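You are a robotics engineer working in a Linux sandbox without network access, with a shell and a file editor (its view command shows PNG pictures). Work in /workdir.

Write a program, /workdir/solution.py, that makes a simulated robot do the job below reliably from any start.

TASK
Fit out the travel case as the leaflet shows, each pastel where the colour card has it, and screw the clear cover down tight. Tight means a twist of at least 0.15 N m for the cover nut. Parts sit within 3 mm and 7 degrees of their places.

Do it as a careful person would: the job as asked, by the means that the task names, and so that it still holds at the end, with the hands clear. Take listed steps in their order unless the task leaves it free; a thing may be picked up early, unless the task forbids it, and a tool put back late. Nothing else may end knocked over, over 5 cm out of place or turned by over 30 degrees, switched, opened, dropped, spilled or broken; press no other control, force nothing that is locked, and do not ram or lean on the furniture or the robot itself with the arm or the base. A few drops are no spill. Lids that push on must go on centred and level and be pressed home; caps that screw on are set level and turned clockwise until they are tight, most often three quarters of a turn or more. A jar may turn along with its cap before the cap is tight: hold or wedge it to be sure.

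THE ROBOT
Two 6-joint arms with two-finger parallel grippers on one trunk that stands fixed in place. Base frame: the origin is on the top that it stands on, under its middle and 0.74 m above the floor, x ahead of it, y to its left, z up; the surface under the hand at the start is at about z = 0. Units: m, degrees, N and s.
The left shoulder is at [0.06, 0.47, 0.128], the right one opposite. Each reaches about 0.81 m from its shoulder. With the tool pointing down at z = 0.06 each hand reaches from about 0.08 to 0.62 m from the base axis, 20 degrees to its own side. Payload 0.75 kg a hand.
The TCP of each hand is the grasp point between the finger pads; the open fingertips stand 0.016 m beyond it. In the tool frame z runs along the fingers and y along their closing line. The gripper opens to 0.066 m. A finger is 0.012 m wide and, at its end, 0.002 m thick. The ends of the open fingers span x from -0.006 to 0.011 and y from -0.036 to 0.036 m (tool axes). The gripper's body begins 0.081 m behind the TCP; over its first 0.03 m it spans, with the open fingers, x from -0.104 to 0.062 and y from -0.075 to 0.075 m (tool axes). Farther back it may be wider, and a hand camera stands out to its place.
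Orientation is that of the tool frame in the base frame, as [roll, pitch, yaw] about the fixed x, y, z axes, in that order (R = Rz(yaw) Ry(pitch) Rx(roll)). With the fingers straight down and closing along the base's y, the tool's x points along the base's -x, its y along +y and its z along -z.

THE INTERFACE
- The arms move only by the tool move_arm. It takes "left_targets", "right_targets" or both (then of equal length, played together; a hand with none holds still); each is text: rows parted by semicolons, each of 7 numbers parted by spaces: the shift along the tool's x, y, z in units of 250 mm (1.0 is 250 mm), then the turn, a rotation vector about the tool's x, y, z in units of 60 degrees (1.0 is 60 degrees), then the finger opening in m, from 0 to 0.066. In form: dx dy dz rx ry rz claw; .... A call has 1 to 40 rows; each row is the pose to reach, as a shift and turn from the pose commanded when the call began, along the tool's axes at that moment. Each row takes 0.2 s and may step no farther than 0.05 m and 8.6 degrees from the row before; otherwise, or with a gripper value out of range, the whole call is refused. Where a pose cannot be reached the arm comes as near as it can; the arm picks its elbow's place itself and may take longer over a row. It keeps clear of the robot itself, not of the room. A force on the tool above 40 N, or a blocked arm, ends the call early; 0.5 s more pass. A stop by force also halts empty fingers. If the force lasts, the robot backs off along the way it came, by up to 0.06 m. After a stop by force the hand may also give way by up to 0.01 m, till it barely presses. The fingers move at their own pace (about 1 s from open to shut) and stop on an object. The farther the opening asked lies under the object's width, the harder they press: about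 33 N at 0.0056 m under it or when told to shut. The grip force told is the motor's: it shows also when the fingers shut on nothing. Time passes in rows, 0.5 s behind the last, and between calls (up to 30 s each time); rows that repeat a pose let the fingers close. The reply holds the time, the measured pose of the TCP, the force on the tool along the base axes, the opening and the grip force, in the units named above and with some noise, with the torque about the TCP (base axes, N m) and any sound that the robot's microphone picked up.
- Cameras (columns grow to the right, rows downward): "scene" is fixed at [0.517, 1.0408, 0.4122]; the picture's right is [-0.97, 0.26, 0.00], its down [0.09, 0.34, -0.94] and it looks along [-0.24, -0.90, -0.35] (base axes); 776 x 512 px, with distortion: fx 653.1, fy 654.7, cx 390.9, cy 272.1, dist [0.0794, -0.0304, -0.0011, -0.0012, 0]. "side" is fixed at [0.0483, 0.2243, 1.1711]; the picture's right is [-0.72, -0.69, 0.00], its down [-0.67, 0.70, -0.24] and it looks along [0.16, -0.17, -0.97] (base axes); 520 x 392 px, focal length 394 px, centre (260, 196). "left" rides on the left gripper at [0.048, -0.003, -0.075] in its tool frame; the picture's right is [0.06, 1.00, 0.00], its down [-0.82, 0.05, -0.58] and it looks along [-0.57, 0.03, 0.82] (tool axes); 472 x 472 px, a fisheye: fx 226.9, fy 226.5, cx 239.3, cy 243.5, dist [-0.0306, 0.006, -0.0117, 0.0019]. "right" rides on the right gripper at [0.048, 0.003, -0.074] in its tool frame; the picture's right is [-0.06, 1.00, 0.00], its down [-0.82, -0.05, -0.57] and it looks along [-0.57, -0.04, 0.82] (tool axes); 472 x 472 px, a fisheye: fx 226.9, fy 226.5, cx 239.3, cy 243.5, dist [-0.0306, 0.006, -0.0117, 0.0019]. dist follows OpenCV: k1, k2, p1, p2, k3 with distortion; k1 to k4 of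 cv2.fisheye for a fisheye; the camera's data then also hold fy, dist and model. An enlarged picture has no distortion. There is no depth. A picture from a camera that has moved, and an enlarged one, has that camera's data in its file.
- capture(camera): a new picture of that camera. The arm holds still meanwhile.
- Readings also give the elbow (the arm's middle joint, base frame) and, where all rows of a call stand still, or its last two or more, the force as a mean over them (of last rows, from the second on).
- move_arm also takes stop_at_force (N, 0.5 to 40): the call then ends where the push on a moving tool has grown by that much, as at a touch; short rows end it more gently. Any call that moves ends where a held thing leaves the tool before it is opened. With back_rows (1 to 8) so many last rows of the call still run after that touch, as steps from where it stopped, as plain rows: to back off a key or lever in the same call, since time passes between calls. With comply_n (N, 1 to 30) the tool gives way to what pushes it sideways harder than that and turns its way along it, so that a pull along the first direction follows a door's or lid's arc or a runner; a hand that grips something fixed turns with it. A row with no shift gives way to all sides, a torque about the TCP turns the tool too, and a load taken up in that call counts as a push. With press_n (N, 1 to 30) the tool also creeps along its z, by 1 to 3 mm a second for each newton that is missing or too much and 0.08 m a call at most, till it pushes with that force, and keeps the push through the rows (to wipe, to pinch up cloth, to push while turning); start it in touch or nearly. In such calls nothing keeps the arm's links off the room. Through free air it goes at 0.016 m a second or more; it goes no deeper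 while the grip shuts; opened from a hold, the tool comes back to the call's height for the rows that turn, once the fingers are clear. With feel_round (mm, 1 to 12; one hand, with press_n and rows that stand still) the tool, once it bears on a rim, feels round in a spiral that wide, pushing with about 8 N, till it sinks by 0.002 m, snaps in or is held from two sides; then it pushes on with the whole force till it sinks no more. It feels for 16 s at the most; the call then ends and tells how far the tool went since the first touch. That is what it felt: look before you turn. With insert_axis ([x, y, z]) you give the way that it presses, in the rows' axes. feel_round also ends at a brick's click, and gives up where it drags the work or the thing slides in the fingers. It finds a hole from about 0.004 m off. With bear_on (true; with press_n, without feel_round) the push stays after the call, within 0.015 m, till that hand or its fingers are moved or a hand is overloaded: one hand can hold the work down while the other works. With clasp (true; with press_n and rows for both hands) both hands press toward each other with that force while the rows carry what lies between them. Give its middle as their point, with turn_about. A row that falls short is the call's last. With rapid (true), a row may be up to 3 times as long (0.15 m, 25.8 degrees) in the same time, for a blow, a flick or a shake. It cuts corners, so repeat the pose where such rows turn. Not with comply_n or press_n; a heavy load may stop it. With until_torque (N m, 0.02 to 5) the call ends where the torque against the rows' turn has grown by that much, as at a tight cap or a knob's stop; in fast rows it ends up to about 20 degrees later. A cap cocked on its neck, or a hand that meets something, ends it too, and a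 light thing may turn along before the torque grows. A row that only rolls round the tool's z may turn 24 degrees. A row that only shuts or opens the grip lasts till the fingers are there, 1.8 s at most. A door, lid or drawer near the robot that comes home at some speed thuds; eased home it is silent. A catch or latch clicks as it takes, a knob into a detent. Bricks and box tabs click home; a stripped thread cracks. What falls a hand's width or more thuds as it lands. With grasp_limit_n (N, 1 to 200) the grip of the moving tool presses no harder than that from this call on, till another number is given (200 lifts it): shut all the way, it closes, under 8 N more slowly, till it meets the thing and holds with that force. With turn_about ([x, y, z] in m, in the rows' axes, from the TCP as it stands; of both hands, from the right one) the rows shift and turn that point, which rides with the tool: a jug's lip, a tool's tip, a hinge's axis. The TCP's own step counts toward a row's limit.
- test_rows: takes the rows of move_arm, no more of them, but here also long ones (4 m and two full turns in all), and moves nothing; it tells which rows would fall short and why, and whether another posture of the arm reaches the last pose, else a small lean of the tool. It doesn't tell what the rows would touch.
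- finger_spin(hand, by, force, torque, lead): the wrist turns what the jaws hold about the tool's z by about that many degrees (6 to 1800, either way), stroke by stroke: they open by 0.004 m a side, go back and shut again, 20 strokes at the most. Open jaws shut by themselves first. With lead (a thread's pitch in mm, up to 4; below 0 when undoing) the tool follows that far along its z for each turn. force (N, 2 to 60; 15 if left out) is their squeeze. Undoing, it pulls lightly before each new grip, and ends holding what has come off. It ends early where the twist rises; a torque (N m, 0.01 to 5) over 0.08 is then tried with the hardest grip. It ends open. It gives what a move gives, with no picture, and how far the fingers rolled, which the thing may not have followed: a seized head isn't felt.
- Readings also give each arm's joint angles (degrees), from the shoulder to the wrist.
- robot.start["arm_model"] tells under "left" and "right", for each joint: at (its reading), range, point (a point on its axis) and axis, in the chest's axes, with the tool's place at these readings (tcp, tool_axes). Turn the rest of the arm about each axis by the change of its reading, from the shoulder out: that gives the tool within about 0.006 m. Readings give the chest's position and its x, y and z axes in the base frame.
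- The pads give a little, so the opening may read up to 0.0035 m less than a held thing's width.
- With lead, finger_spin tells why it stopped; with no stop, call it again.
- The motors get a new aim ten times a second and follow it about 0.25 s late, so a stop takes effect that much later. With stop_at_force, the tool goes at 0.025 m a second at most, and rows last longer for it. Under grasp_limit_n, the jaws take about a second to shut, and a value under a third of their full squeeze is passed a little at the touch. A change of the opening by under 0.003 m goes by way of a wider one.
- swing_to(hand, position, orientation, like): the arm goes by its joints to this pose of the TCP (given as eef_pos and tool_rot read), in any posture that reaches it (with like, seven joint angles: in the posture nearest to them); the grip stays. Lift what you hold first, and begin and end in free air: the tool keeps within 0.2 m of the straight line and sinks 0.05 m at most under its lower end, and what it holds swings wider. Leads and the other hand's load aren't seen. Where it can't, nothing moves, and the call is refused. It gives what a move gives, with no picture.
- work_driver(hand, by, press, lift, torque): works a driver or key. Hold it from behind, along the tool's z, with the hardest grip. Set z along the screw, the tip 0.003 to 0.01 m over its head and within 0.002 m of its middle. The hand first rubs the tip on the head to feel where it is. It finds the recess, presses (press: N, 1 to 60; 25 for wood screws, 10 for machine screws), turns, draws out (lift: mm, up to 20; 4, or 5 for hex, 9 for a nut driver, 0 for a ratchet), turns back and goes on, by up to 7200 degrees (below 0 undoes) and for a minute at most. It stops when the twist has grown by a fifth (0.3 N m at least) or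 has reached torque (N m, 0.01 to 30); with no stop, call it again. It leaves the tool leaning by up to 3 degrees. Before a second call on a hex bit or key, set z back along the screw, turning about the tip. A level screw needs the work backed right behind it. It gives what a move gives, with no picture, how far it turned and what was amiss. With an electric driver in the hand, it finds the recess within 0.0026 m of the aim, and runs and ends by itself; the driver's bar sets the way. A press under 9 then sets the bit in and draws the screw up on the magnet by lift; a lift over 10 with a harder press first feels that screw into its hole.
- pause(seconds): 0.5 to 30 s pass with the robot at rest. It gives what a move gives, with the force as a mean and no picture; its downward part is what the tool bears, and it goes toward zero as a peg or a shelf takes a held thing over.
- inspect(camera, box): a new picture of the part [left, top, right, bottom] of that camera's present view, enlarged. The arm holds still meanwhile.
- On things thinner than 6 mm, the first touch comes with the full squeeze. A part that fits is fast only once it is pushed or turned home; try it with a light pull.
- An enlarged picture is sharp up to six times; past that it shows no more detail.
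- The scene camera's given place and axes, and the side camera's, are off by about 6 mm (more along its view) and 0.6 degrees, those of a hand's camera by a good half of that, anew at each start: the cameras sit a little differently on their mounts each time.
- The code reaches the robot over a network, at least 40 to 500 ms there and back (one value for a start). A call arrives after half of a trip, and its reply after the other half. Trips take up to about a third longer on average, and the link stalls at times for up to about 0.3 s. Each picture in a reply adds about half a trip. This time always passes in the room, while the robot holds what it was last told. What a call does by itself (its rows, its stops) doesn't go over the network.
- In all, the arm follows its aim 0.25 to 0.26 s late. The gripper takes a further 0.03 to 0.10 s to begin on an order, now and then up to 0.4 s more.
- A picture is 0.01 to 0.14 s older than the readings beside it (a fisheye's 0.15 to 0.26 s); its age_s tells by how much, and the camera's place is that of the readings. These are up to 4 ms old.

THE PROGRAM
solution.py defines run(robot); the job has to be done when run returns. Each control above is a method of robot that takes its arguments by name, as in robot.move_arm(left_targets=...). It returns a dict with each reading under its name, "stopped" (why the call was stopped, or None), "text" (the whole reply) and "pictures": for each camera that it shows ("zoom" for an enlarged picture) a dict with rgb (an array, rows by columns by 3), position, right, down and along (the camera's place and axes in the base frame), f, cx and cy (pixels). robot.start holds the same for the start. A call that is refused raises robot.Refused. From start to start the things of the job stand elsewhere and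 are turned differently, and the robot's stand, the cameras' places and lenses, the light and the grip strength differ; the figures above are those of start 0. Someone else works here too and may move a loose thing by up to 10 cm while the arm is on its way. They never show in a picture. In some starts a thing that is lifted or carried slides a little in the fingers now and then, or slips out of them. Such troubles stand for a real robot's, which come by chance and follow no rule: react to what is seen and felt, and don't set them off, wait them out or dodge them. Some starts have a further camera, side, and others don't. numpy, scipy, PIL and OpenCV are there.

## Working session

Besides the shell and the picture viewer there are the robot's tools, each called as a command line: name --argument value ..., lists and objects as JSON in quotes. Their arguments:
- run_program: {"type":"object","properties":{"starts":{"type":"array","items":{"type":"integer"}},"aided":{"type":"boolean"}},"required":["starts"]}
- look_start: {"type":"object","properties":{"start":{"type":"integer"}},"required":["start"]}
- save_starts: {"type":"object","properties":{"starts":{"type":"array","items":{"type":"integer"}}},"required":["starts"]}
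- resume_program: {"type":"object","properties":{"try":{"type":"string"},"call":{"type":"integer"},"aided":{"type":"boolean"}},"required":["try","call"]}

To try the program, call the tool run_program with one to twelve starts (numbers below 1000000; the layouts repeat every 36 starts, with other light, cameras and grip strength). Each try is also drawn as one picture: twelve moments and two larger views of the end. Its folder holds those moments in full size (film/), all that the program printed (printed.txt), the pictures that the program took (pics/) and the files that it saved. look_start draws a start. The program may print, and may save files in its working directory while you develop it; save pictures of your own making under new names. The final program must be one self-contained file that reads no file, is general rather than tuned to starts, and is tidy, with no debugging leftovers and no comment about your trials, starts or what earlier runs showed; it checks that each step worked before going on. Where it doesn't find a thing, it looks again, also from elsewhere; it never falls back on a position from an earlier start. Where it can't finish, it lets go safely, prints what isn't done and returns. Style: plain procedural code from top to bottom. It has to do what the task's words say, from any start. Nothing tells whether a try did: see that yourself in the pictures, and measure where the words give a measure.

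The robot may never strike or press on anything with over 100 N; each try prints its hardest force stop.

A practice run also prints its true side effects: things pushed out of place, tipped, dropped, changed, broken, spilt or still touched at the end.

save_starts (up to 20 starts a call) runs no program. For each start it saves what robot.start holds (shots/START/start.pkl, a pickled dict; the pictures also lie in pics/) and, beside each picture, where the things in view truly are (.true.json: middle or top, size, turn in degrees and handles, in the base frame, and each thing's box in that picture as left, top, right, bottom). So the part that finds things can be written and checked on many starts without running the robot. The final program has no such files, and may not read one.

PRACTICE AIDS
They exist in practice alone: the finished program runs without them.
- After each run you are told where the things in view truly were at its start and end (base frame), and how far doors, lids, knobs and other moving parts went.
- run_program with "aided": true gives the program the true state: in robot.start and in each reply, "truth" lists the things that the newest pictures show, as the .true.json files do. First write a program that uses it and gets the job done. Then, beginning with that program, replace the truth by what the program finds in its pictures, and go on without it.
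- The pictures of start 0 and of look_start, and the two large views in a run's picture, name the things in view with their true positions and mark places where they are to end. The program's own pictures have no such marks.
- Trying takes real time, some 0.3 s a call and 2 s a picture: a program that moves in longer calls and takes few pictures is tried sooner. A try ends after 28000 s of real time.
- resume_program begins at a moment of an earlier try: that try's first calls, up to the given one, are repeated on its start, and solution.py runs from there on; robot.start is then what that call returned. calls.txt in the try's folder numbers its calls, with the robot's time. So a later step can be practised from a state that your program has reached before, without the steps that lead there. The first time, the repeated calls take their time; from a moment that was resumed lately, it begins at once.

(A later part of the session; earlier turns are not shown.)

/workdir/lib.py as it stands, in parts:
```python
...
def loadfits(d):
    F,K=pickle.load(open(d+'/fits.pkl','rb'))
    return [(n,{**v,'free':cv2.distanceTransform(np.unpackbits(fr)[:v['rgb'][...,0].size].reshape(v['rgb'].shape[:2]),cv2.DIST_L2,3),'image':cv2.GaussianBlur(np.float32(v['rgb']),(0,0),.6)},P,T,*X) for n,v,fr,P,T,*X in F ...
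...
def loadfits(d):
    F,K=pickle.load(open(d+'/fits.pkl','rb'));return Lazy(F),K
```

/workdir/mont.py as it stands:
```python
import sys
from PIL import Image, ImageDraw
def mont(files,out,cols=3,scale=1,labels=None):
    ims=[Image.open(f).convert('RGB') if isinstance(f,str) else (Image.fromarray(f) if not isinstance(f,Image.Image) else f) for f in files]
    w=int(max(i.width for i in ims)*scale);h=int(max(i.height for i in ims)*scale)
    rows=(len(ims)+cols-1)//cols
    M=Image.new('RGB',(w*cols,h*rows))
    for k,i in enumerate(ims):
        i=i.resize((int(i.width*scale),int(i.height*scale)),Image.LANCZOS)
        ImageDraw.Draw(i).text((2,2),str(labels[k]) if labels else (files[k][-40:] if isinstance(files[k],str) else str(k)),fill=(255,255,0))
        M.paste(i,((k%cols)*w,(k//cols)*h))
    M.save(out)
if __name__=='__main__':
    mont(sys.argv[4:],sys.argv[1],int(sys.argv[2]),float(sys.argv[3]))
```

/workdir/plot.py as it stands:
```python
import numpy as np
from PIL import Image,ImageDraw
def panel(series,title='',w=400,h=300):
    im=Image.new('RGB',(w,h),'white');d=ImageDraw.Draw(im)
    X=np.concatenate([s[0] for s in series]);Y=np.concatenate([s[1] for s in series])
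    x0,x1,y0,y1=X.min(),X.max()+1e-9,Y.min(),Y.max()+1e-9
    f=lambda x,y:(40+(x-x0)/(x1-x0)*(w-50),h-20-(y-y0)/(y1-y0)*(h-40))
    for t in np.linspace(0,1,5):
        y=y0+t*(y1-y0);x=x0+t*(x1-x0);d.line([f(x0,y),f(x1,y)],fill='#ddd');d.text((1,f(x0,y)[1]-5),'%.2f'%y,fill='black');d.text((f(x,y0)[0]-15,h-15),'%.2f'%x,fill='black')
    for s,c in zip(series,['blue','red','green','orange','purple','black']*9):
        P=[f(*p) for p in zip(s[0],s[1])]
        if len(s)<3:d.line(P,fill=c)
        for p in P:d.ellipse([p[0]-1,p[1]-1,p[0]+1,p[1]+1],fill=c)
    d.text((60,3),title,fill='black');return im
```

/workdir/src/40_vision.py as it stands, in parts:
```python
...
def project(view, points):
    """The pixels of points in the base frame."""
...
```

```bash
cd /workdir && cat src/70_plan.py; cat src/50_shapes.py
```

```text
# ---------------------------------------------------------------- choosing grips and ways

JOINT_RANGE = np.array([[-125, -35, 15, -100, 15, -166], [125, 77, 152, 100, 121, 166]]) * DEG
PAD = np.array([3.8, 0, 12]) * MM


def obstacles(world, moving=None):
    """All that is known to stand in the room, the table first, as the frames and half sizes of boxes."""
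    bodies = [(world["case"], np.concatenate([CASE_BOXES, CASE_FITTINGS, *world["fitted"].values()])), (np.eye(4), ROBOT_BOXES),
              (world["rack"], solid("rack")), (world["tray"], TRAY_BOXES)]
    bodies += [(pose, np.array([[0, height + 0.01, -width / 2 - 0.008, width / 2 + 0.008, -0.1, 0.004]]))
               for pose, width, height in world["boards"]]
    bodies += [(thing["pose"], solid(thing["kind"])) for thing in world["loose"] if thing is not moving]
    frames = [inv(pose @ shift(*(box[0:6:2] + box[1:6:2]) / 2)) for pose, boxes in bodies for box in boxes]
    return np.array(frames), np.concatenate([(boxes[:, 1:6:2] - boxes[:, 0:6:2]) / 2 for _, boxes in bodies])


def gaps(room, points):
    """How far the nearest of the points stays from each obstacle."""
    frames, halves = room
    return (abs(frames[:, :3, :3] @ np.transpose(points) + frames[:, :3, 3:]) - halves[..., None]).max(1).min(1)


def grips(kind):
    """The ways to hold a thing: the tool's pose in the thing's frame, the width held, the opening before, a cost and
    whether it can be fitted like that. Where room is short, the fingers may come at a pastel askew and turn it as they shut."""
    length, width, _ = SIZE[MARK[kind]]
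    yaws = {"pastel": (0, 90, 180, 270), "divider": (0, 180), "cover": (75, 105, 255, 285), "nut": range(0, 360, 30)}[kind]
    tips = {"pastel": (8.5, 13), "divider": (11.5,), "cover": (6,), "nut": (4,)}[kind]
    found = []
    for yaw, lean, tip in itertools.product(yaws, np.arange(-30, 41, 10) * DEG, tips):
        across = length if yaw % 180 else width
        height = (tip + 4 * np.cos(lean) + 5.6 * abs(np.sin(lean))) * MM
        tool = down(0, 0, height, yaw * DEG, lean) @ shift(*-PAD * [kind != "nut", 1, 1])
        grip = {"tool": tool, "approach": tool, "width": across, "opening": across + 11 * MM,
                "cost": (4 if lean > 0 else 16) * lean ** 2 + 6 * (tip > tips[0]) + 2 * (across > width),
                "fits": across == width and not (kind == "nut" and lean)}
        skews = (-35, -20, 20, 35) if kind == "pastel" and across == width and tip == tips[0] else ()
        found += [grip] + [{**grip, "approach": turn("z", skew * DEG) @ tool, "opening": across + (11 + 0.35 * abs(skew)) * MM,
                            "cost": grip["cost"] + abs(skew) / 4, "fits": False} for skew in skews]
    return found


def righting_grips(tilt):
    """The ways to hold a nut that has tipped over. The hand takes it leaning one way and lays it down leaning the other,
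    which turns it back by a step. Where there is no room for that, it first moves it as it lies."""
    found, width = [], SIZE["nut"][0]
    x, _, z = apply(tipped(tilt), [0, 0, 9.5 * MM])
    ways = [(180, 45, 75), (180, 40, 75), (0, -30, 75), (0, -35, 75)] + [(yaw, lean, 0) for yaw in (0, 180) for lean in (-20, 0, 20)]
    for spin, (yaw, lean, step) in itertools.product(range(0, 360, 30) if tilt == 180 else [0], ways):
        approach = down(x, 0, max(z, 9.5 * MM), yaw * DEG, lean * DEG) @ shift(*-PAD)
        found.append({"tool": tipped(max(tilt - step, 0)) @ inv(tipped(tilt)) @ approach, "approach": turn("z", spin * DEG) @ approach,
                      "width": width, "opening": width + 11 * MM, "cost": 0 if step else 12, "fits": False})
    return found


def strain(arm, tool):
    """How awkward it is for the arm to come down to this pose, the more so where it was stopped before; infinite where
    it can't, or would lie across the trunk."""
    wrist = tool[:3, 3] - HAND * tool[:3, 2]
    if norm(wrist - arm["shoulder"]) > UPPER_ARM + FOREARM or wrist[0] < 0.085 and wrist[1] * arm["side"] < 0:
        return np.inf
    q = np.array([joints(arm, shift(z=lift) @ tool) for lift in (0, max(TRAVEL_HEIGHT - tool[2, 3], 0))])
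    if (q < JOINT_RANGE[0]).any() or (q > JOINT_RANGE[1]).any():
        return np.inf
    stops = sum(np.exp(-norm((pose - tool)[:2, 3] / 0.04) ** 2 - norm((pose - tool)[:3, :3] / 0.7) ** 2) for pose in arm["setbacks"])
    return 8 * max(0.95 - q[0, 2], 0) ** 2 + q[0, 3] ** 2 + 0.05 * q[0, 5] ** 2 + 2 * stops


def within_reach(arm, tool):
    """The pose, drawn toward the shoulder as far as needed."""
    x, y, z = tool[:3, 3] - HAND * tool[:3, 2] - arm["shoulder"]
    excess = max(1 - np.sqrt(0.585 ** 2 - z ** 2) / np.hypot(x, y), 0)
    return shift(-excess * x, -excess * y) @ tool


def effort(room, arm, tool, opening):
    """The cost of having the tool at this pose, with the fingers so wide."""
    cost = strain(arm, tool)
    if cost == np.inf:
        return cost
    gap = gaps(room, apply(tool, np.concatenate(hand_bodies(opening)))).min()
    return cost + np.interp(gap / MM, (-1, 0, 2, 6), (20, 8, 0.6, 0), left=np.inf)


def holds(world, room, options, pose):
    """Each arm and each of these grips that can hold a thing at this pose, with its cost, the easiest first."""
    found = [(grip["cost"] + effort(room, arm, pose @ grip["approach"], grip["opening"]), arm, grip)
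             for grip in options for arm in world["arms"]]
    return sorted((hold for hold in found if hold[0] < np.inf), key=lambda hold: hold[0])


def direct_move(room, firsts, goals):
    """The cheapest way to one of the goals in one grip: its cost, the arm, the grip and the goal."""
    moves = [(cost + effort(room, arm, goal @ grip["tool"], grip["opening"]), arm, grip, goal)
             for cost, arm, grip in firsts for goal in goals]
    return min(moves, key=lambda move: move[0], default=[np.inf])


def move_by_table(world, room, firsts, lasts):
    """The first half of the cheapest way on which the thing is laid on the table and taken up anew."""
    table = grid(np.arange(0.09, 0.46, 0.025), np.arange(-0.4, 0.41, 0.025)).reshape(-1, 3)
    spots = [point for point in table if norm(point) > 0.135 and gaps(room, [point])[1:].min() > 0.034
             and all(apart(shift(*point), pose) > 0.05 for arm in world["arms"] for pose in arm["setbacks"])]
    spots = sorted(spots, key=lambda point: norm(point - [0.2, 0, 0]))[:50]
    moves = []
    for point, yaw in itertools.product(spots, np.arange(0, 360, 30) * DEG):
        spot = flat(*point, yaw)
        halves = [min(((cost + strain(arm, spot @ grip["tool"]), arm, grip) for cost, arm, grip in options[:8]),
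                      key=lambda half: half[0], default=[np.inf]) for options in (firsts, lasts)]
        moves.append((halves[0][0] + halves[1][0], spot, halves))
    for cost, spot, halves in sorted(moves, key=lambda move: move[0]):
        if cost < np.inf and all(effort(room, arm, spot @ grip["tool"], grip["opening"]) < strain(arm, spot @ grip["tool"]) + 0.4
                                 for _, arm, grip in halves):
            return cost, *halves[0][1:], spot
    return [np.inf]


def way_through(arm, poses):
    """Poses from each of these to the next, by the joints but at a steadily changing height."""
    way = []
    for start, end in zip(poses, poses[1:]):
        leg = by_joints(arm, start, end, 0.032)
        way += [shift(z=z - pose[2, 3]) @ pose for pose, z in zip(leg, np.linspace(start[2, 3], end[2, 3], len(leg) + 1)[1:])]
    return way


def other_arm(world, arm):
    return next(other for other in world["arms"] if other is not arm)


def resting_pose(arm):
    return down(0.33, 0.45 * arm["side"], 0.23, 0, -10 * DEG)


def park(arm):
    if apart(tool_of(arm), resting_pose(arm)) > 0.03 or tool_of(arm)[2, 3] < 0.2:
        rise(arm)
        aside = max(0.25, tool_of(arm)[1, 3] * arm["side"])
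        follow(arm, way_through(arm, [tool_of(arm), down(0.3, aside * arm["side"], 0.2), resting_pose(arm)]))


def draw_clear(world, arm):
    """Carry what the hand holds low over the table, to the nearest spot where it can rise clear of the arm's base."""
    thing = arm["load"]
    room, points = obstacles(world), points_on(thing["kind"], np.eye(4))
    start = level(thing["pose"], thing["pose"][2, 3] + 20 * MM)

    def merit(end):
        low, high = (min(gaps(room, apply(pose, points)).min() for pose in way)
                     for way in (straight(start, end, 0.02, 10), [shift(z=z) @ end for z in (0.03, 0.06)]))
        return 3 * min(low, 5 * MM) + min(high, 20 * MM) - 0.1 * apart(start, end) - 0.01 * abs(yaw_of(inv(start) @ end))

    moves = itertools.product(np.arange(-20, 101, 20) * MM, np.arange(-100, 101, 25) * MM, np.arange(-60, 61, 20) * DEG)
    end = max((shift(x, y) @ start @ turn("z", yaw) for x, y, yaw in moves), key=merit)
    dbg("draw clear", (end - start)[:2, 3] / MM, round(yaw_of(inv(start) @ end) / DEG), round(merit(end) / MM))  #D
    way = straight(tool_of(arm) @ thing["held"], start, 7 * MM) + straight(start, end, 0.01, 4)
    follow(arm, [pose @ inv(thing["held"]) for pose in way])
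    thing["pose"] = shift(z=-20 * MM) @ end


def travel(world, arm, tool):
    """Rise, cross over on the clearest way and come down to the pose, with the other arm out of the way."""
    park(other_arm(world, arm))
    rise(arm)
    room, points = obstacles(world), np.concatenate(hand_bodies(arm["opening"]))
    if arm["load"]:
        points = np.r_[points, points_on(arm["load"]["kind"], arm["load"]["held"])]
    start, end = raised(tool_of(arm)), raised(tool)
    detours = [[down(x, y * arm["side"], z, yaw_of(pose) + np.pi) for pose in (start, end)]
               for x, y, z in ((0.36, 0.2, 0.1), (0.25, 0.15, 0.1), (0.33, 0.33, 0.1), (0.3, 0.2, 0.16), (0.13, 0.24, 0.1))]
    best = -np.inf, []
    for detour in [[]] + detours:
        way = way_through(arm, [start, *detour, end])
        gap = min((gaps(room, apply(pose, points)).min() for pose in way[:-1]), default=1)
        best = max(best, (gap, way), key=lambda entry: entry[0])
        if gap > 8 * MM:
            break
    dbg("travel", arm["name"], "gap", round(best[0] / MM), len(detour), len(best[1]))  #D
    if best[0] < -3 * MM:
        raise Trouble("there is no clear way")
    follow(arm, best[1] + [end] + straight(end, tool, 0.012))
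# ---------------------------------------------------------------- the shapes of the things, each about its foot's middle

BAY_Y = np.array([99.15, 33.05, -33.05, -99.15]) * MM
ROW_X = np.array([-34, 0, 34]) * MM
SLOT_Y = np.array([66.15, 0, -66.15]) * MM
STUD_Y = np.array([138.5, -138.5]) * MM
TRAY_FLOOR, RACK_FLOOR, SLOT_FLOOR, POCKET_FLOOR, CASE_TOP = np.array([4, 4, 7, 10, 30]) * MM
COLLAR_RADIUS, COLLAR_HEIGHT = 6.5 * MM, 4.5 * MM
SIZE = {kind: np.array(size) * MM for kind, size in {
    "pastel": (44.4, 16.4, 16.6), "divider": (126, 5, 22), "nut": (22.8, 22.8, 14.5), "knob": (23, 23, 22),
    "cover": (295, 137, 3), "tray": (212, 248, 12), "rack": (70, 88, 12)}.items()}


def boxes_mm(*rows):
    return np.array([[*sorted(row[0:2]), *sorted(row[2:4]), *row[4:]] for row in rows], float) * np.r_[[MM] * 6, 1]


def build_case():
    table, wood, foam, cradle = range(4)
    rows = [(-999, 999, -999, 999, -10, 0, table), (-68.5, 68.5, -147.5, 147.5, 0, 7, wood),
            (69.8, 81.6, -148.8, 148.8, 0, 10, cradle)]
    walls = (129.5, 69.25, 63.05, 3.1, -3.1, -63.05, -69.25, -129.5)
    ribs = (-59.5, -43.7, -24.3, -9.7, 9.7, 24.3, 43.7, 59.5)
    for side in (1, -1):
        rows += [(-68.5, 68.5, 129.5 * side, 147.5 * side, 7, 30, wood), (63.6 * side, 68.5 * side, -129.5, 129.5, 7, 30, wood),
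                 (-81.6, 81.6, 148.8 * side, 160.8 * side, 0, 10, cradle), (-81.6, -69.8, 119 * side, 148.8 * side, 0, 10, cradle)]
        rows += [(59.5 * side, 63.6 * side, *walls[k:k + 2], 7, 30, wood) for k in (0, 2, 4, 6)]
    for y, left, right in zip(BAY_Y / MM, walls[::2], walls[1::2]):
        rows += [(-59.5, 59.5, left, y + 23.7, 7, 16, foam), (-59.5, 59.5, y - 23.7, right, 7, 16, foam),
                 (-59.5, 59.5, y - 23.7, y + 23.7, 7, 10, foam)]
        rows += [(*ribs[k:k + 2], y - 23.7, y + 23.7, 10, 16, foam) for k in (0, 2, 4, 6)]
    return boxes_mm(*rows)


CASE_BOXES = build_case()
CASE_EDGES = box_edges(CASE_BOXES, 4 * MM)
CASE_FITTINGS = boxes_mm(*[(x, -68.6, -y, y, 0, 23, 0) for x, y in ((-93, 40), (-85, 47), (-78, 54), (-71, 62))],
                         *[(-3, 3, y - 3, y + 3, 30.1, 47, 0) for y in STUD_Y / MM])
TRAY_BOXES = boxes_mm((-103.5, 103.5, -121.5, 121.5, 0, 4, 1), (103.5, 106, -124, 124, 0, 12, 1), (-103.5, 103.5, 121.5, 124, 0, 12, 1),
                      (-106, -103.5, -124, 124, 0, 12, 1), (-103.5, 103.5, -124, -121.5, 0, 12, 1))
ROBOT_BOXES = boxes_mm((-55, 55, -55, 55, 0, 80, 1), (-200, 30, -30, 30, 0, 900, 1),
                       *[(-150, 160, y - 100, y + 100, 0, 12, 1) for y in (470, -470)],
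                       *[(-150, 60 + x, y - width, y + width, 33, 170, 1)
                         for y in (470, -470) for x, width in ring_edges(114, 0, 24)[1:6, :2]])
HAND_BODIES = [box_edges(boxes_mm(box), 25 * MM)[:, :3] for box in (
    (-35, 35, -76, 76, -130, -78, 1), (-118, -35, -28, 28, -135, -80, 1),
    (35, 66, -25, 25, -120, -62, 1), (-35, 35, -35, 35, -235, -130, 1))]


def finger_points(opening, side, *points):
    return (np.array(points) * MM + [0, opening / 2, 0]) * [1, side, 1]


def finger_edges(opening):
    """The outline of both fingers as the hand camera sees it, in the tool's frame."""
    lines = (((9.37, 0.23, 14.6), (15.4, 13.4, -15.4), 30), ((8, 0, 15.8), (0, 0, 15.8), 8),
             ((-1.75, 0.08, 14.6), (-16.8, 4.26, -27.4), 40))
    return np.concatenate([line_edges(*finger_points(opening, side, start, end), count)[1:]
                           for side in (1, -1) for start, end, count in lines])


def finger_bodies(opening):
    """Convex pieces that cover the fingers in the hand camera's picture, in the tool's frame."""
    pieces = (((9.4, 0, 16), (-2, 0, 16), (-29, 6, -63), (17, 16, -21), (-29, 40, -63)),
              ((18, 9, -26), (18, 120, -26), (-30, 120, -90), (-30, 6, -90)))
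    return [finger_points(opening, side, *piece) for side in (1, -1) for piece in pieces]


def hand_bodies(opening):
    """Convex pieces of the hand and its wedge-shaped fingers, as points on their outside in the tool's frame."""
    wedge = [(3.8 + edge * min(5.6 + 0.4 * back, 28), outer * (1.3 + 0.46 * back), 16 - back)
             for back in (0, 3, 7, 13, 22, 36, 60) for edge in (-1, -0.3, 0.3, 1) for outer in (0, 1)]
    return HAND_BODIES + [finger_points(opening, side, *wedge) for side in (1, -1)]


def case_shape(world):
    """The case's edges, less those behind the parts that are already in it."""
    boxes = np.concatenate([CASE_BOXES, CASE_FITTINGS, *world["fitted"].values()])
    return lambda eye: unhidden(CASE_EDGES, boxes, eye)


def solid(kind):
    length, width, height = SIZE[kind] / MM
    return boxes_mm((-length / 2, length / 2, -width / 2, width / 2, 0, height, 1))


def points_on(kind, pose):
    """Points along the edges of the box around a thing."""
    return apply(pose, box_edges(solid(kind), SIZE[kind][0] / 14)[:, :3])


def block_shape(kind):
    edges = box_edges(solid(kind), 2.5 * MM, 7)
    return lambda eye: unhidden(edges, solid(kind), eye)


def cylinder_edges(eye, radius, foot, top):
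    parts = []
    for z, facing in ((top, eye[2] > top), (foot, eye[2] < foot)):
        ring = ring_edges(radius, z, 40)
        parts.append(ring[facing | (ring[:, :2] @ eye[:2] > radius ** 2)])
    if norm(eye[:2]) > 2 * radius:
        for angle in np.arctan2(eye[1], eye[0]) + np.arccos(radius / norm(eye[:2])) * np.array([1, -1]):
            parts.append(line_edges(*apply(turn("z", angle), [[radius, 0, foot], [radius, 0, top]]), 4))
    return np.concatenate(parts)


def nut_shape(eye, bore_points=14):
    """The nut's body, its collar unless the body hides that, and the near end of its bore."""
    radius, top = SIZE["nut"][0] / 2, SIZE["nut"][2]
    collar = [cylinder_edges(eye, COLLAR_RADIUS, 0, COLLAR_HEIGHT)] if eye[2] < 0.5 * norm(eye) else []
    bore = [ring_edges(3.3 * MM, top * (eye[2] > 0), bore_points)] if abs(eye[2]) > 0.15 * norm(eye) else []
    return np.concatenate([cylinder_edges(eye, radius, COLLAR_HEIGHT, top), *collar, *bore])


def tipped(tilt):
    """The pose of a nut that has tipped over by so many degrees about y, from the floor under its middle."""
    radius, _, half = SIZE["nut"] / 2
    rims = np.array([[COLLAR_RADIUS, half], [radius, half - COLLAR_HEIGHT], [radius, -half]])
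    return shift(z=(rims @ [np.sin(tilt * DEG), np.cos(tilt * DEG)]).max()) @ turn("y", tilt * DEG) @ shift(z=-half)


def tipped_shape(tilt):
    lie = tipped(tilt)

    def shape(eye):
        edges = nut_shape(apply(inv(lie), eye), 40)
        return np.c_[apply(lie, edges[:, :3]), edges[:, 3:] @ lie[:3, :3].T]

    return shape


def knob_shape(eye):
    """The clear cover hardly shows, but its twelve-sided knob tells its whole pose."""
    low, high = (ring_edges(SIZE["knob"][0] / 2, z, 12)[:, :3] for z in (9 * MM, SIZE["knob"][2]))
    middles = (low + np.roll(low, 1, 0))[:, :2] / 2
    facing = ((eye[:2] - middles) * middles).sum(1) > 0
    lines = [(high[k - 1], high[k]) for k in range(12)] + [(low[k - 1], low[k]) for k in range(12) if facing[k]]
    lines += [(low[k - 1], high[k - 1]) for k in range(12) if facing[k] != facing[k - 1]]
    return np.concatenate([line_edges(*line, 6) for line in lines])


SHAPE = {"pastel": block_shape("pastel"), "divider": block_shape("divider"), "cover": knob_shape, "nut": nut_shape}
MARK = {"pastel": "pastel", "divider": "divider", "cover": "knob", "nut": "nut"}
```

```bash
cd /workdir && for s in 27373 34 35790; do echo == $s; grep -a 'PLAN\|lie \|TROUBLE\|XDROP' runs/044_start$s/dbg.txt | cut -c1-170; done
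```

```text
== 27373
47 PLAN the cover 0.1 inf
81 PLAN nut 1 0.5 inf
84 fit#22 lie 0 [67, 16, 14, -4] 105 0.89 [ 0.6   0.46 -0.01  0.08  0.05 -0.87]
93 XDROP -35
96 TROUBLE test
131 PLAN nut 1 0.3 inf
134 fit#24 lie 90 [13, 21, 71, 14] 174 0.66 [-0.72 -4.01 -0.7  -0.01 -0.01 71.49]
134 TROUBLE lies otherwise
134 PLAN nut 1 inf 12.1
138 fit#26 lie 90 [11, 26, 64, 23] 174 0.62 [ 0.13 -0.11 -0.05  0.   -0.01  0.09]
155 PLAN nut 1 inf 1.6
158 fit#28 lie 90 [18, 20, 40, 19] 113 0.6 [   5.03   -0.68    0.08   -0.16    0.   -179.6 ]
158 TROUBLE lies otherwise
158 PLAN nut 1 inf 1.4
162 fit#30 lie 90 [22, 23, 86, 16] 173 0.75 [  3.03  -1.2   -0.71  -0.11  -0.03 179.71]
162 TROUBLE lies otherwise
162 PLAN nut 1 inf 1.7
166 fit#32 lie 90 [15, 22, 47, 24] 113 0.66 [   2.86   -0.03    0.15   -0.32    0.   -179.75]
166 TROUBLE lies otherwise
166 PLAN nut 1 inf 4.4
170 fit#34 lie 90 [28, 28, 88, 10] 173 0.76 [   3.13    0.06   -0.52    0.09    0.02 -180.  ]
170 TROUBLE lies otherwise
170 PLAN nut 1 inf 1.8
174 fit#36 lie 90 [15, 22, 38, 18] 113 0.59 [   3.09    0.06    0.17   -0.31   -0.05 -179.8 ]
174 TROUBLE lies otherwise
174 PLAN nut 1 inf 1.7
178 fit#38 lie 90 [21, 26, 84, 14] 174 0.73 [  2.58   0.12  -0.41   0.01  -0.   179.85]
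178 TROUBLE lies otherwise
178 PLAN nut 1 inf 1.8
182 fit#40 lie 90 [11, 18, 32, 22] 113 0.54 [  2.79  -0.04   0.17   0.18   0.03 179.98]
182 TROUBLE lies otherwise
182 PLAN nut 1 inf 1.2
186 fit#42 lie 90 [18, 24, 75, 18] 173 0.69 [  2.9   -0.03  -0.34   0.01  -0.   179.73]
186 TROUBLE lies otherwise
186 PLAN nut 1 inf 1.9
190 fit#44 lie 90 [12, 18, 42, 19] 113 0.62 [   2.38   -0.27    0.08   -0.2     0.   -179.72]
190 TROUBLE lies otherwise
190 PLAN nut 1 inf 1.3
194 fit#46 lie 90 [16, 24, 85, 18] 174 0.74 [   2.39   -0.42   -0.39    0.01    0.   -179.77]
194 TROUBLE lies otherwise
194 PLAN nut 1 inf 1.9
198 fit#48 lie 90 [9, 24, 35, 16] 113 0.56 [  2.62  -0.58  -0.2    0.14  -0.   179.67]
198 TROUBLE lies otherwise
== 34
47 PLAN the cover 0.5 inf
83 PLAN nut 1 0.3 inf
86 fit#23 lie 0 [59, 45, 26, 26] 105 0.81 [ 0.7  -0.16  0.86  0.02  0.04 -1.8 ]
95 XDROP -35
98 TROUBLE test
133 PLAN nut 1 inf 2.2
136 fit#25 lie 90 [11, 28, 53, 33] 115 0.71 [ -1.66   0.53   0.52  -0.05  -0.26 -11.44]
136 TROUBLE lies otherwise
136 PLAN nut 1 inf inf
136 TROUBLE no grip takes the nut to its place
170 PLAN nut 1 inf 2.1
173 fit#27 lie 90 [10, 30, 46, 30] 115 0.65 [ -1.45   0.77   0.3   -0.08  -0.31 -13.32]
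173 TROUBLE lies otherwise
173 PLAN nut 1 inf inf
173 TROUBLE no grip takes the nut to its place
207 PLAN nut 1 inf 2.0
210 fit#29 lie 90 [18, 23, 51, 23] 115 0.7 [ -2.07   1.27   0.12  -0.03  -0.16 -13.24]
210 TROUBLE lies otherwise
210 PLAN nut 1 inf inf
210 TROUBLE no grip takes the nut to its place
244 PLAN nut 1 inf 2.1
247 fit#31 lie 90 [14, 23, 54, 27] 116 0.72 [ -1.43   0.95   0.45  -0.04  -0.21 -12.86]
247 TROUBLE lies otherwise
247 PLAN nut 1 inf inf
247 TROUBLE no grip takes the nut to its place
281 PLAN nut 1 inf 2.2
284 fit#33 lie 90 [10, 26, 55, 26] 115 0.73 [ -1.37   0.54   0.56  -0.01  -0.23 -13.18]
284 TROUBLE lies otherwise
284 PLAN nut 1 inf inf
284 TROUBLE no grip takes the nut to its place
318 PLAN nut 1 inf 2.2
321 fit#35 lie 90 [11, 30, 54, 22] 115 0.72 [ -1.45   0.29   0.51  -0.01  -0.22 -12.8 ]
321 TROUBLE lies otherwise
321 PLAN nut 1 inf inf
321 TROUBLE no grip takes the nut to its place
355 PLAN nut 1 inf 2.1
358 fit#37 lie 90 [11, 27, 55, 28] 115 0.73 [ -1.94   0.93   0.19  -0.04  -0.24 -13.03]
358 TROUBLE lies otherwise
== 35790
47 PLAN the cover 0.5 inf
83 PLAN nut 1 0.2 inf
86 fit#22 lie 0 [68, 34, 32, 36] 105 0.9 [-0.01 -0.05  0.17  0.09  0.07 -0.23]
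96 XDROP -35
99 TROUBLE test
134 PLAN nut 1 0.2 inf
137 fit#24 lie 0 [66, 26, 31, 16] 105 0.88 [-0.37  0.3  -0.27  0.05  0.04  0.96]
290 PLAN nut 2 inf 0.9
294 fit#30 lie 0 [60, 36, 26, 16] 106 0.82 [-0.58 -0.25  0.48 -0.01  0.06 -0.97]
304 XDROP 45
307 TROUBLE test
342 PLAN nut 2 inf 3.2
345 fit#32 lie 180 [32, 20, 22, 72] 154 0.72 [-0.56  0.06  1.19  0.02  0.   -0.89]
345 TROUBLE lies otherwise
345 PLAN nut 2 inf 1.0
349 fit#34 lie 180 [40, 42, 64, 99] 173 0.82 [ 0.45  0.54  0.33  0.03 -0.04 -0.63]
367 PLAN nut 2 inf 0.6
371 fit#36 lie 90 [44, 54, 93, 47] 173 0.79 [-0.76 -0.42  0.88  0.02 -0.07 -0.74]
371 TROUBLE lies otherwise
371 PLAN nut 2 inf 12.1
376 fit#38 lie 90 [18, 30, 69, 28] 174 0.65 [-3.5  -2.03 -0.73 -0.02  0.11  1.42]
394 PLAN nut 2 inf 1.4
397 fit#40 lie 90 [11, 27, 60, 22] 113 0.78 [   5.26   -1.16    0.39    0.46    0.09 -179.98]
397 TROUBLE lies otherwise
397 PLAN nut 2 inf 0.8
401 fit#42 lie 90 [18, 32, 84, 34] 173 0.74 [   4.64   -0.55   -0.51    0.36    0.06 -179.34]
401 TROUBLE lies otherwise
401 PLAN nut 2 inf 1.5
405 fit#44 lie 90 [17, 30, 52, 15] 113 0.71 [  4.72  -0.4    0.32  -0.53  -0.1  179.23]
405 TROUBLE lies otherwise
405 PLAN nut 2 inf 0.8
409 fit#46 lie 90 [23, 26, 94, 31] 174 0.79 [  4.56  -0.22  -0.49  -0.37   0.11 179.99]
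409 TROUBLE lies otherwise
409 PLAN nut 2 inf 1.5
413 fit#48 lie 90 [10, 35, 58, 23] 113 0.76 [  4.36   0.53   0.51  -0.45  -0.08 179.73]
413 TROUBLE lies otherwise
413 PLAN nut 2 inf 0.8
417 fit#50 lie 90 [24, 35, 83, 25] 173 0.73 [   4.88    0.46    0.11    0.39    0.07 -179.13]
417 TROUBLE lies otherwise
417 PLAN nut 2 inf 1.4
421 fit#52 lie 90 [17, 30, 67, 20] 113 0.84 [  5.19  -0.3    0.33  -0.43  -0.   179.41]
421 TROUBLE lies otherwise
421 PLAN nut 2 inf 0.7
425 fit#54 lie 90 [23, 29, 84, 31] 174 0.74 [  4.81  -0.24  -0.43  -0.43   0.07 179.68]
425 TROUBLE lies otherwise
425 PLAN nut 2 inf 1.4
429 fit#56 lie 90 [19, 31, 58, 19] 113 0.76 [  4.28   2.54   0.2   -0.26  -0.04 179.88]
429 TROUBLE lies otherwise
```

```bash
cd /workdir && cat t65.py; cat lib.py | head -60; cat t69.py
```

```text
from lib import *
T=[]
for d in sorted(glob.glob('runs/043*')):
    F,K=loadfits(d)
    for i in range(len(F)):
        if F.F[i][0][:2]!='x ': continue
        n,v,P,pose,ex=F[i];im=v['rgb'].copy()
        for u in project(v,P): cv2.circle(im,(int(u[0]),int(u[1])),1,(0,255,0),-1)
        im=cv2.resize(im[70:-70,70:-70],(170,170),interpolation=cv2.INTER_AREA);cv2.putText(im,d[14:]+n[1:],(3,14),0,.45,(255,0,0));T.append(im)
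while len(T)%9: T.append(T[0]*0)
cv2.imwrite('o.png',np.vstack([np.hstack(T[i:i+9]) for i in range(0,len(T),9)])[...,::-1])
import pickle,sys,glob,time,os
sys.path.insert(0,'/workdir')
for _f in sorted(glob.glob('/workdir/src/*.py')): exec(compile(open(_f).read(),_f,'exec'))
from plot import panel
from mont import mont
np.set_printoptions(precision=2,suppress=True,linewidth=200)
U=np.array([1e3]*3+[180/np.pi]*3)
def overlay(view,items,z=2,crop=None):
    im=cv2.resize(view['rgb'],None,fx=z,fy=z,interpolation=cv2.INTER_CUBIC)
    fr=cv2.resize(view['free'],None,fx=z,fy=z)>0.5
    im[fr^ndimage.binary_erosion(fr)]=(255,0,255)
    for (pts),c in zip(items,[(0,255,0),(255,0,0),(0,255,255),(255,255,0)]*20):
        for u in (project(view,pts)+.5)*z:
            if 0<=u[0]<im.shape[1] and 0<=u[1]<im.shape[0]: im[int(u[1]),int(u[0])]=c
    if crop is not None:
        c=(project(view,np.array([crop[0]]))[0]+.5)*z;return cv2.getRectSubPix(im,(crop[1],crop[1]),(float(int(c[0]))+.5,float(int(c[1]))+.5))
    return im
def shp(view,shape,pose): return apply(pose,shape(eye_in(view,pose))[:,:3])
def rd(r,h):
    T=shift(*r[h+'_eef_pos']);T[:3,:3]=Rotation.from_euler('xyz',r[h+'_tool_rot'],degrees=True).as_matrix();return T
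def dbg(*a):
    if VERB[0]: print(*a)
VERB=[0];DBG=[]
def dbg_fit(name,views,shape,fit,expected):
    DBG.append((views[-1],fit,shape));dbg('fit',name,fit['count'],round(fit['share'],2),untwist(inv(expected)@fit['pose'])*U)
def loadfits(d):
    F,K=pickle.load(open(d+'/fits.pkl','rb'))
    return [(n,{**v,'free':cv2.distanceTransform(np.unpackbits(fr)[:v['rgb'][...,0].size].reshape(v['rgb'].shape[:2]),cv2.DIST_L2,3),'image':cv2.GaussianBlur(np.float32(v['rgb']),(0,0),.6)},P,T,*X) for n,v,fr,P,T,*X in F],K
def ray(v,u):
    x,y=(u[0]-v['cx'])/v['f'],(u[1]-v['cy'])/v.get('fy',v['f'])
    if v.get('model')=='fisheye': x,y=cv2.fisheye.undistortPoints(np.array([[[x,y]]],float),np.eye(3),np.array(v['dist'],float))[0,0]
    d=v['camera'][:3,:3]@[x,y,1];return v['camera'][:3,3],d/norm(d)
def tri(obs):
    R=[ray(v,u) for v,u in obs];A=[np.eye(3)-np.outer(d,d) for o,d in R];P=np.linalg.solve(sum(A),sum(a@o for a,(o,d) in zip(A,R)));return P,[round(norm(a@(P-o))*1e3,2) for a,(o,d) in zip(A,R)]
def onz(v,u,z):
    o,d=ray(v,u);return o+d*(z-o[2])/d[2]
def fat(w,v):
    a=w['arms'][v['hand']=='right'];a['reading'],a['width']=v['reading'],v['opening'];return new_view(a,v,v['aim'])
def loadworld(s):
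    d=sorted(glob.glob('/workdir/runs/01[56]_start%d'%s))[0];_,K=pickle.load(open(d+'/fits.pkl','rb'));w=K['world']
    return w,[fat(w,v) for v in K['views']],[(t,fat(w,v)) for t,v in K['close']]
SS=(0,1,3,4,5,15,17,18,24,27,31,34)
N='red orange yellow blue purple pink brown green teal black grey white'.split()
_lw=loadworld
def loadworld(s):
    w,V,C=_lw(s);w.update(pickle.load(open('/workdir/WW.pkl','rb'))[s]);return w,V,C
def plain(v):
    rgb=v['rgb'];rows,columns=np.indices(rgb.shape[:2]);field=np.pad(np.ones_like(rows)[1:-1,1:-1],1)>0
    if v.get('model')=='fisheye': field&=(np.hypot(columns-v['cx'],rows-v['cy'])<1.04*v['f'])&(rows<.87*len(rgb))
    return masked({**v,'free':field,'image':cv2.GaussianBlur(np.float32(rgb),(0,0),.6)},[apply(v['tool'],b) for b in finger_bodies(v['opening'])])
def stretch(im):
    im=np.float32(im);g=im.mean(2);m=g>.5*np.percentile(g,80);lo,hi=np.percentile(g[m],[1,99]);return np.uint8(np.clip((im-im[m].mean(0)+g[m].mean()-lo)/(hi-lo+8)*220+20,0,255))
class Refused(Exception): pass
class Lazy:
    def __init__(s,F): s.F=F
    def __len__(s): return len(s.F)
    def __getitem__(s,i):
        n,v,fr,P,T,*X=s.F[i]
        return (n,{**v,'free':cv2.distanceTransform(np.unpackbits(fr)[:v['rgb'][...,0].size].reshape(v['rgb'].shape[:2]),cv2.DIST_L2,3),'image':cv2.GaussianBlur(np.float32(v['rgb']),(0,0),.6)},P,T,*X)
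def loadfits(d):
from t67 import *
import lib
def small(z,k):
    rgb=cv2.resize(z['rgb'],None,fx=k,fy=k,interpolation=cv2.INTER_AREA)
    return {**z,'f':z['f']*k,'fy':z.get('fy',z['f'])*k,'cx':z['cx']*k,'cy':z['cy']*k,'rgb':rgb,'image':cv2.GaussianBlur(np.float32(rgb),(0,0),.9),'free':cv2.resize(z['free'],None,fx=k,fy=k)*k}
off=float(sys.argv[1])*MM;bad=[];n=0;Y=[]
for s,k,t,p,v,z in data():
    if t==0: p=centre(v,p)
    elif off>.006: continue
    lib.look_closely=lambda *a:small(z,.55);g=p@turn('z',rng.uniform(0,6.3))@shift(off);r=tipped_nut(v,g);n+=1
    if r['tilt']!=t or t%180 and abs(yaw_of(inv(p)@r['pose']))>.3: bad.append((s,k,t,r['tilt'],round(float(DBG[-1][1]['share']),2)))
    if t==180 and r['tilt']: Y.append(yaw_of(inv(g)@r['pose'])/DEG)
    if t==0: Y.append(yaw_of(inv(p)@recognise([v],'nut',p,spread([4,4,.7],[.3,.3,8]))['pose'])/DEG)
print(off,n,bad,np.abs(Y).max())
```

```bash
cd /workdir && cat > t70.py <<'E'
from lib import *
T=[]
for d in sorted(glob.glob('runs/044*')):
    F,K=loadfits(d);c=0
    for i in range(len(F)):
        if F.F[i][0][:4]!='lie ' or F.F[i][0][:5]=='lie 0': continue
        c+=1
        if c>8: break
        n,v,P,pose,ex=F[i];im=v['rgb'].copy()
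        for u in project(v,P): cv2.circle(im,(int(u[0]),int(u[1])),1,(0,255,0),-1)
        c0=project(v,P).mean(0)
        im=cv2.resize(cv2.getRectSubPix(im,(200,200),tuple(map(float,c0))),(190,190),interpolation=cv2.INTER_AREA);cv2.putText(im,d[14:]+' #%d '%i+n[4:7],(3,14),0,.45,(255,0,0));T.append(im)
    while len(T)%8: T.append(T[0]*0)
cv2.imwrite('o.png',np.vstack([np.hstack(T[i:i+8]) for i in range(0,len(T),8)])[...,::-1])
E
python3 t70.py; for s in 18 4 61; do echo == $s; grep -a 'PLAN\|lie \|TROUBLE\|XDROP' runs/044_start$s/dbg.txt | cut -c1-120 | head -42; done
```

```text
== 18
47 PLAN the cover 0.0 inf
81 PLAN nut 1 0.4 inf
84 fit#23 lie 0 [63, 28, 21, 17] 105 0.85 [ 0.68  0.4   0.64  0.03  0.02 -0.18]
93 XDROP 25
96 TROUBLE test
131 PLAN nut 1 1.6 inf
134 fit#25 lie 180 [32, 20, 26, 85] 172 0.75 [ 1.04  0.32  1.4  -0.03 -0.13  0.35]
134 TROUBLE lies otherwise
134 PLAN nut 1 inf 1.2
139 fit#27 lie 180 [39, 24, 29, 72] 126 0.82 [-0.75 -0.83  0.54 -0.    0.01  0.  ]
158 PLAN nut 1 inf 0.8
162 fit#29 lie 90 [21, 47, 88, 23] 173 0.76 [-2.66  0.26 -0.14 -0.01 -0.12  1.11]
162 TROUBLE lies otherwise
162 PLAN nut 1 inf 12.1
167 fit#31 lie 90 [16, 22, 68, 19] 174 0.64 [-0.89 -0.01 -0.3  -0.01  0.08 -1.52]
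184 PLAN nut 1 inf 1.6
187 fit#33 lie 90 [12, 21, 34, 10] 113 0.55 [0.81 0.27 0.53 0.05 0.35 0.66]
205 PLAN nut 1 inf 1.6
208 fit#35 lie 0 [40, 11, 8, 8] 80 0.75 [-3.16 -0.56  0.45 -0.01 -0.   -0.  ]
208 TROUBLE lies otherwise
208 PLAN nut 1 0.3 inf
212 fit#37 lie 0 [65, 27, 20, 17] 105 0.87 [-0.22 -0.07  0.15  0.02 -0.04 -1.45]
291 PLAN nut 2 0.6 inf
295 fit#43 lie 0 [64, 44, 33, 26] 105 0.86 [ 0.19  0.09 -0.08 -0.03 -0.   -1.61]
304 TROUBLE the nut slipped out of the fingers
339 PLAN nut 2 1.8 inf
342 fit#45 lie 0 [66, 22, 29, 7] 105 0.88 [ 0.29 -0.06 -0.13  0.01  0.02  0.78]
== 4
47 PLAN the cover 0.2 inf
82 PLAN nut 1 0.3 inf
85 fit#25 lie 0 [68, 24, 34, 15] 104 0.9 [-0.05  0.23 -0.16 -0.04  0.01 -1.44]
95 XDROP -35
98 TROUBLE test
133 PLAN nut 1 inf 0.7
136 fit#27 lie 0 [62, 19, 27, 39] 103 0.85 [ 0.24  0.52  0.16 -0.06 -0.01  0.99]
155 PLAN nut 1 0.3 inf
158 fit#30 lie 0 [65, 34, 40, 31] 105 0.87 [ 0.09  0.11  0.25  0.03  0.03 -0.73]
252 PLAN nut 2 inf 2.6
256 fit#36 lie 0 [55, 17, 12, 22] 103 0.79 [-0.47  0.48  0.75 -0.01  0.04  2.76]
265 XDROP -35
268 TROUBLE test
303 PLAN nut 2 inf 3.2
306 fit#38 lie 180 [34, 27, 37, 85] 148 0.82 [ 0.13  0.76  1.55 -0.01  0.11 -0.26]
306 TROUBLE lies otherwise
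306 PLAN nut 2 inf 1.3
311 fit#40 lie 180 [30, 17, 16, 51] 120 0.67 [ 0.6  -0.53  0.04 -0.02  0.03 -0.  ]
335 PLAN nut 2 inf 0.6
339 fit#42 lie 90 [37, 46, 93, 35] 173 0.79 [-0.68 -0.89  0.43 -0.   -0.06  2.24]
339 TROUBLE lies otherwise
339 PLAN nut 2 inf 12.2
344 fit#44 lie 90 [16, 41, 85, 29] 174 0.74 [-5.   -0.73  0.18 -0.02  0.04 -1.85]
354 TROUBLE the nut slipped out of the fingers
389 PLAN nut 2 0.4 inf
392 fit#46 lie 90 [21, 36, 79, 37] 174 0.7 [ 0.97 -3.8  -0.17  0.01  0.   91.56]
392 TROUBLE lies otherwise
392 PLAN nut 2 inf 13.4
396 fit#48 lie 90 [16, 35, 62, 31] 107 0.83 [-0.16  0.25  0.55 -0.    0.03  0.08]
413 PLAN nut 2 inf 1.0
417 fit#50 lie 90 [10, 21, 44, 24] 113 0.64 [  4.41   1.68   0.36  -0.13  -0.16 -88.95]
417 TROUBLE lies otherwise
417 PLAN nut 2 inf 1.1
421 fit#52 lie 90 [14, 35, 51, 32] 113 0.7 [ 0.97 -3.43 -0.03 -0.17  0.1  90.18]
421 TROUBLE lies otherwise
421 PLAN nut 2 inf 1.0
425 fit#54 lie 90 [22, 26, 54, 22] 113 0.73 [  4.62   0.28   0.33  -0.38   0.07 178.68]
425 TROUBLE lies otherwise
425 PLAN nut 2 inf 1.3
429 fit#56 lie 90 [13, 20, 51, 23] 113 0.71 [   3.45   -0.51    0.29   -0.18    0.03 -179.12]
429 TROUBLE lies otherwise
429 PLAN nut 2 inf 0.8
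== 61
47 PLAN the cover 0.0 inf
82 PLAN nut 1 0.4 inf
85 fit#23 lie 0 [62, 37, 29, 14] 105 0.84 [0.12 0.32 0.08 0.09 0.02 0.05]
95 XDROP -35
98 TROUBLE test
133 PLAN nut 1 0.4 inf
136 fit#25 lie 0 [62, 30, 19, 17] 105 0.84 [ 0.22  0.16  0.37  0.06  0.02 -2.15]
225 PLAN nut 2 0.5 inf
228 fit#31 lie 46 [-25, -24, -25, -41] 107 0.02 [  0.56  -1.98   0.02   0.     0.   -40.74]
228 TROUBLE the nut is not where it was
262 PLAN nut 2 0.5 inf
265 fit#33 lie 0 [54, 31, 15, 17] 105 0.76 [ 0.1   0.32 -0.24  0.01 -0.01  0.24]
274 XDROP 45
277 TROUBLE test
312 PLAN nut 2 1.0 inf
315 fit#35 lie 180 [31, 34, 39, 88] 170 0.77 [-0.32  0.63  0.67  0.02  0.01  0.22]
315 TROUBLE lies otherwise
315 PLAN nut 2 inf 1.0
319 fit#37 lie 180 [36, 24, 28, 74] 130 0.82 [-1.08  0.05  0.65 -0.   -0.03  0.  ]
338 PLAN nut 2 inf 0.6
342 fit#39 lie 90 [28, 53, 78, 36] 174 0.7 [-2.67 -8.1   0.42  0.   -0.06  2.41]
342 TROUBLE lies otherwise
342 PLAN nut 2 inf 12.2
347 fit#41 lie 90 [12, 25, 64, 34] 174 0.62 [-3.86  0.72 -0.56 -0.    0.07 -2.66]
364 PLAN nut 2 inf 12.2
367 fit#43 lie 90 [5, 26, 68, 23] 174 0.64 [-0.92  2.13 -0.3   0.03 -0.2   0.15]
385 PLAN nut 2 inf 12.2
388 fit#45 lie 90 [5, 22, 68, 24] 175 0.64 [-0.55 12.66 -0.31 -0.02 -0.14  0.14]
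405 PLAN nut 2 inf 12.2
408 fit#47 lie 90 [8, 23, 75, 28] 174 0.68 [ 1.04  1.49 -0.11  0.04 -0.23  0.43]
425 PLAN nut 2 inf 12.2
428 fit#49 lie 90 [10, 22, 66, 35] 174 0.63 [-0.61 -0.22 -0.43  0.01 -0.13  0.26]
446 PLAN nut 2 inf 12.2
449 fit#51 lie 90 [6, 23, 65, 25] 174 0.63 [ 0.55 -0.34 -0.57 -0.03 -0.19  0.03]
466 PLAN nut 2 inf 12.2
469 fit#53 lie 90 [7, 23, 61, 35] 174 0.6 [-0.16 -0.19 -0.36 -0.02 -0.12  0.38]
486 PLAN nut 2 inf 12.2
489 fit#55 lie 90 [14, 22, 63, 29] 174 0.61 [-0.07 -0.48 -0.69  0.   -0.14  0.07]
507 PLAN nut 2 inf 12.2
510 fit#57 lie 90 [9, 22, 68, 19] 174 0.64 [-0.2  -0.1  -0.25  0.03 -0.13  0.29]
```

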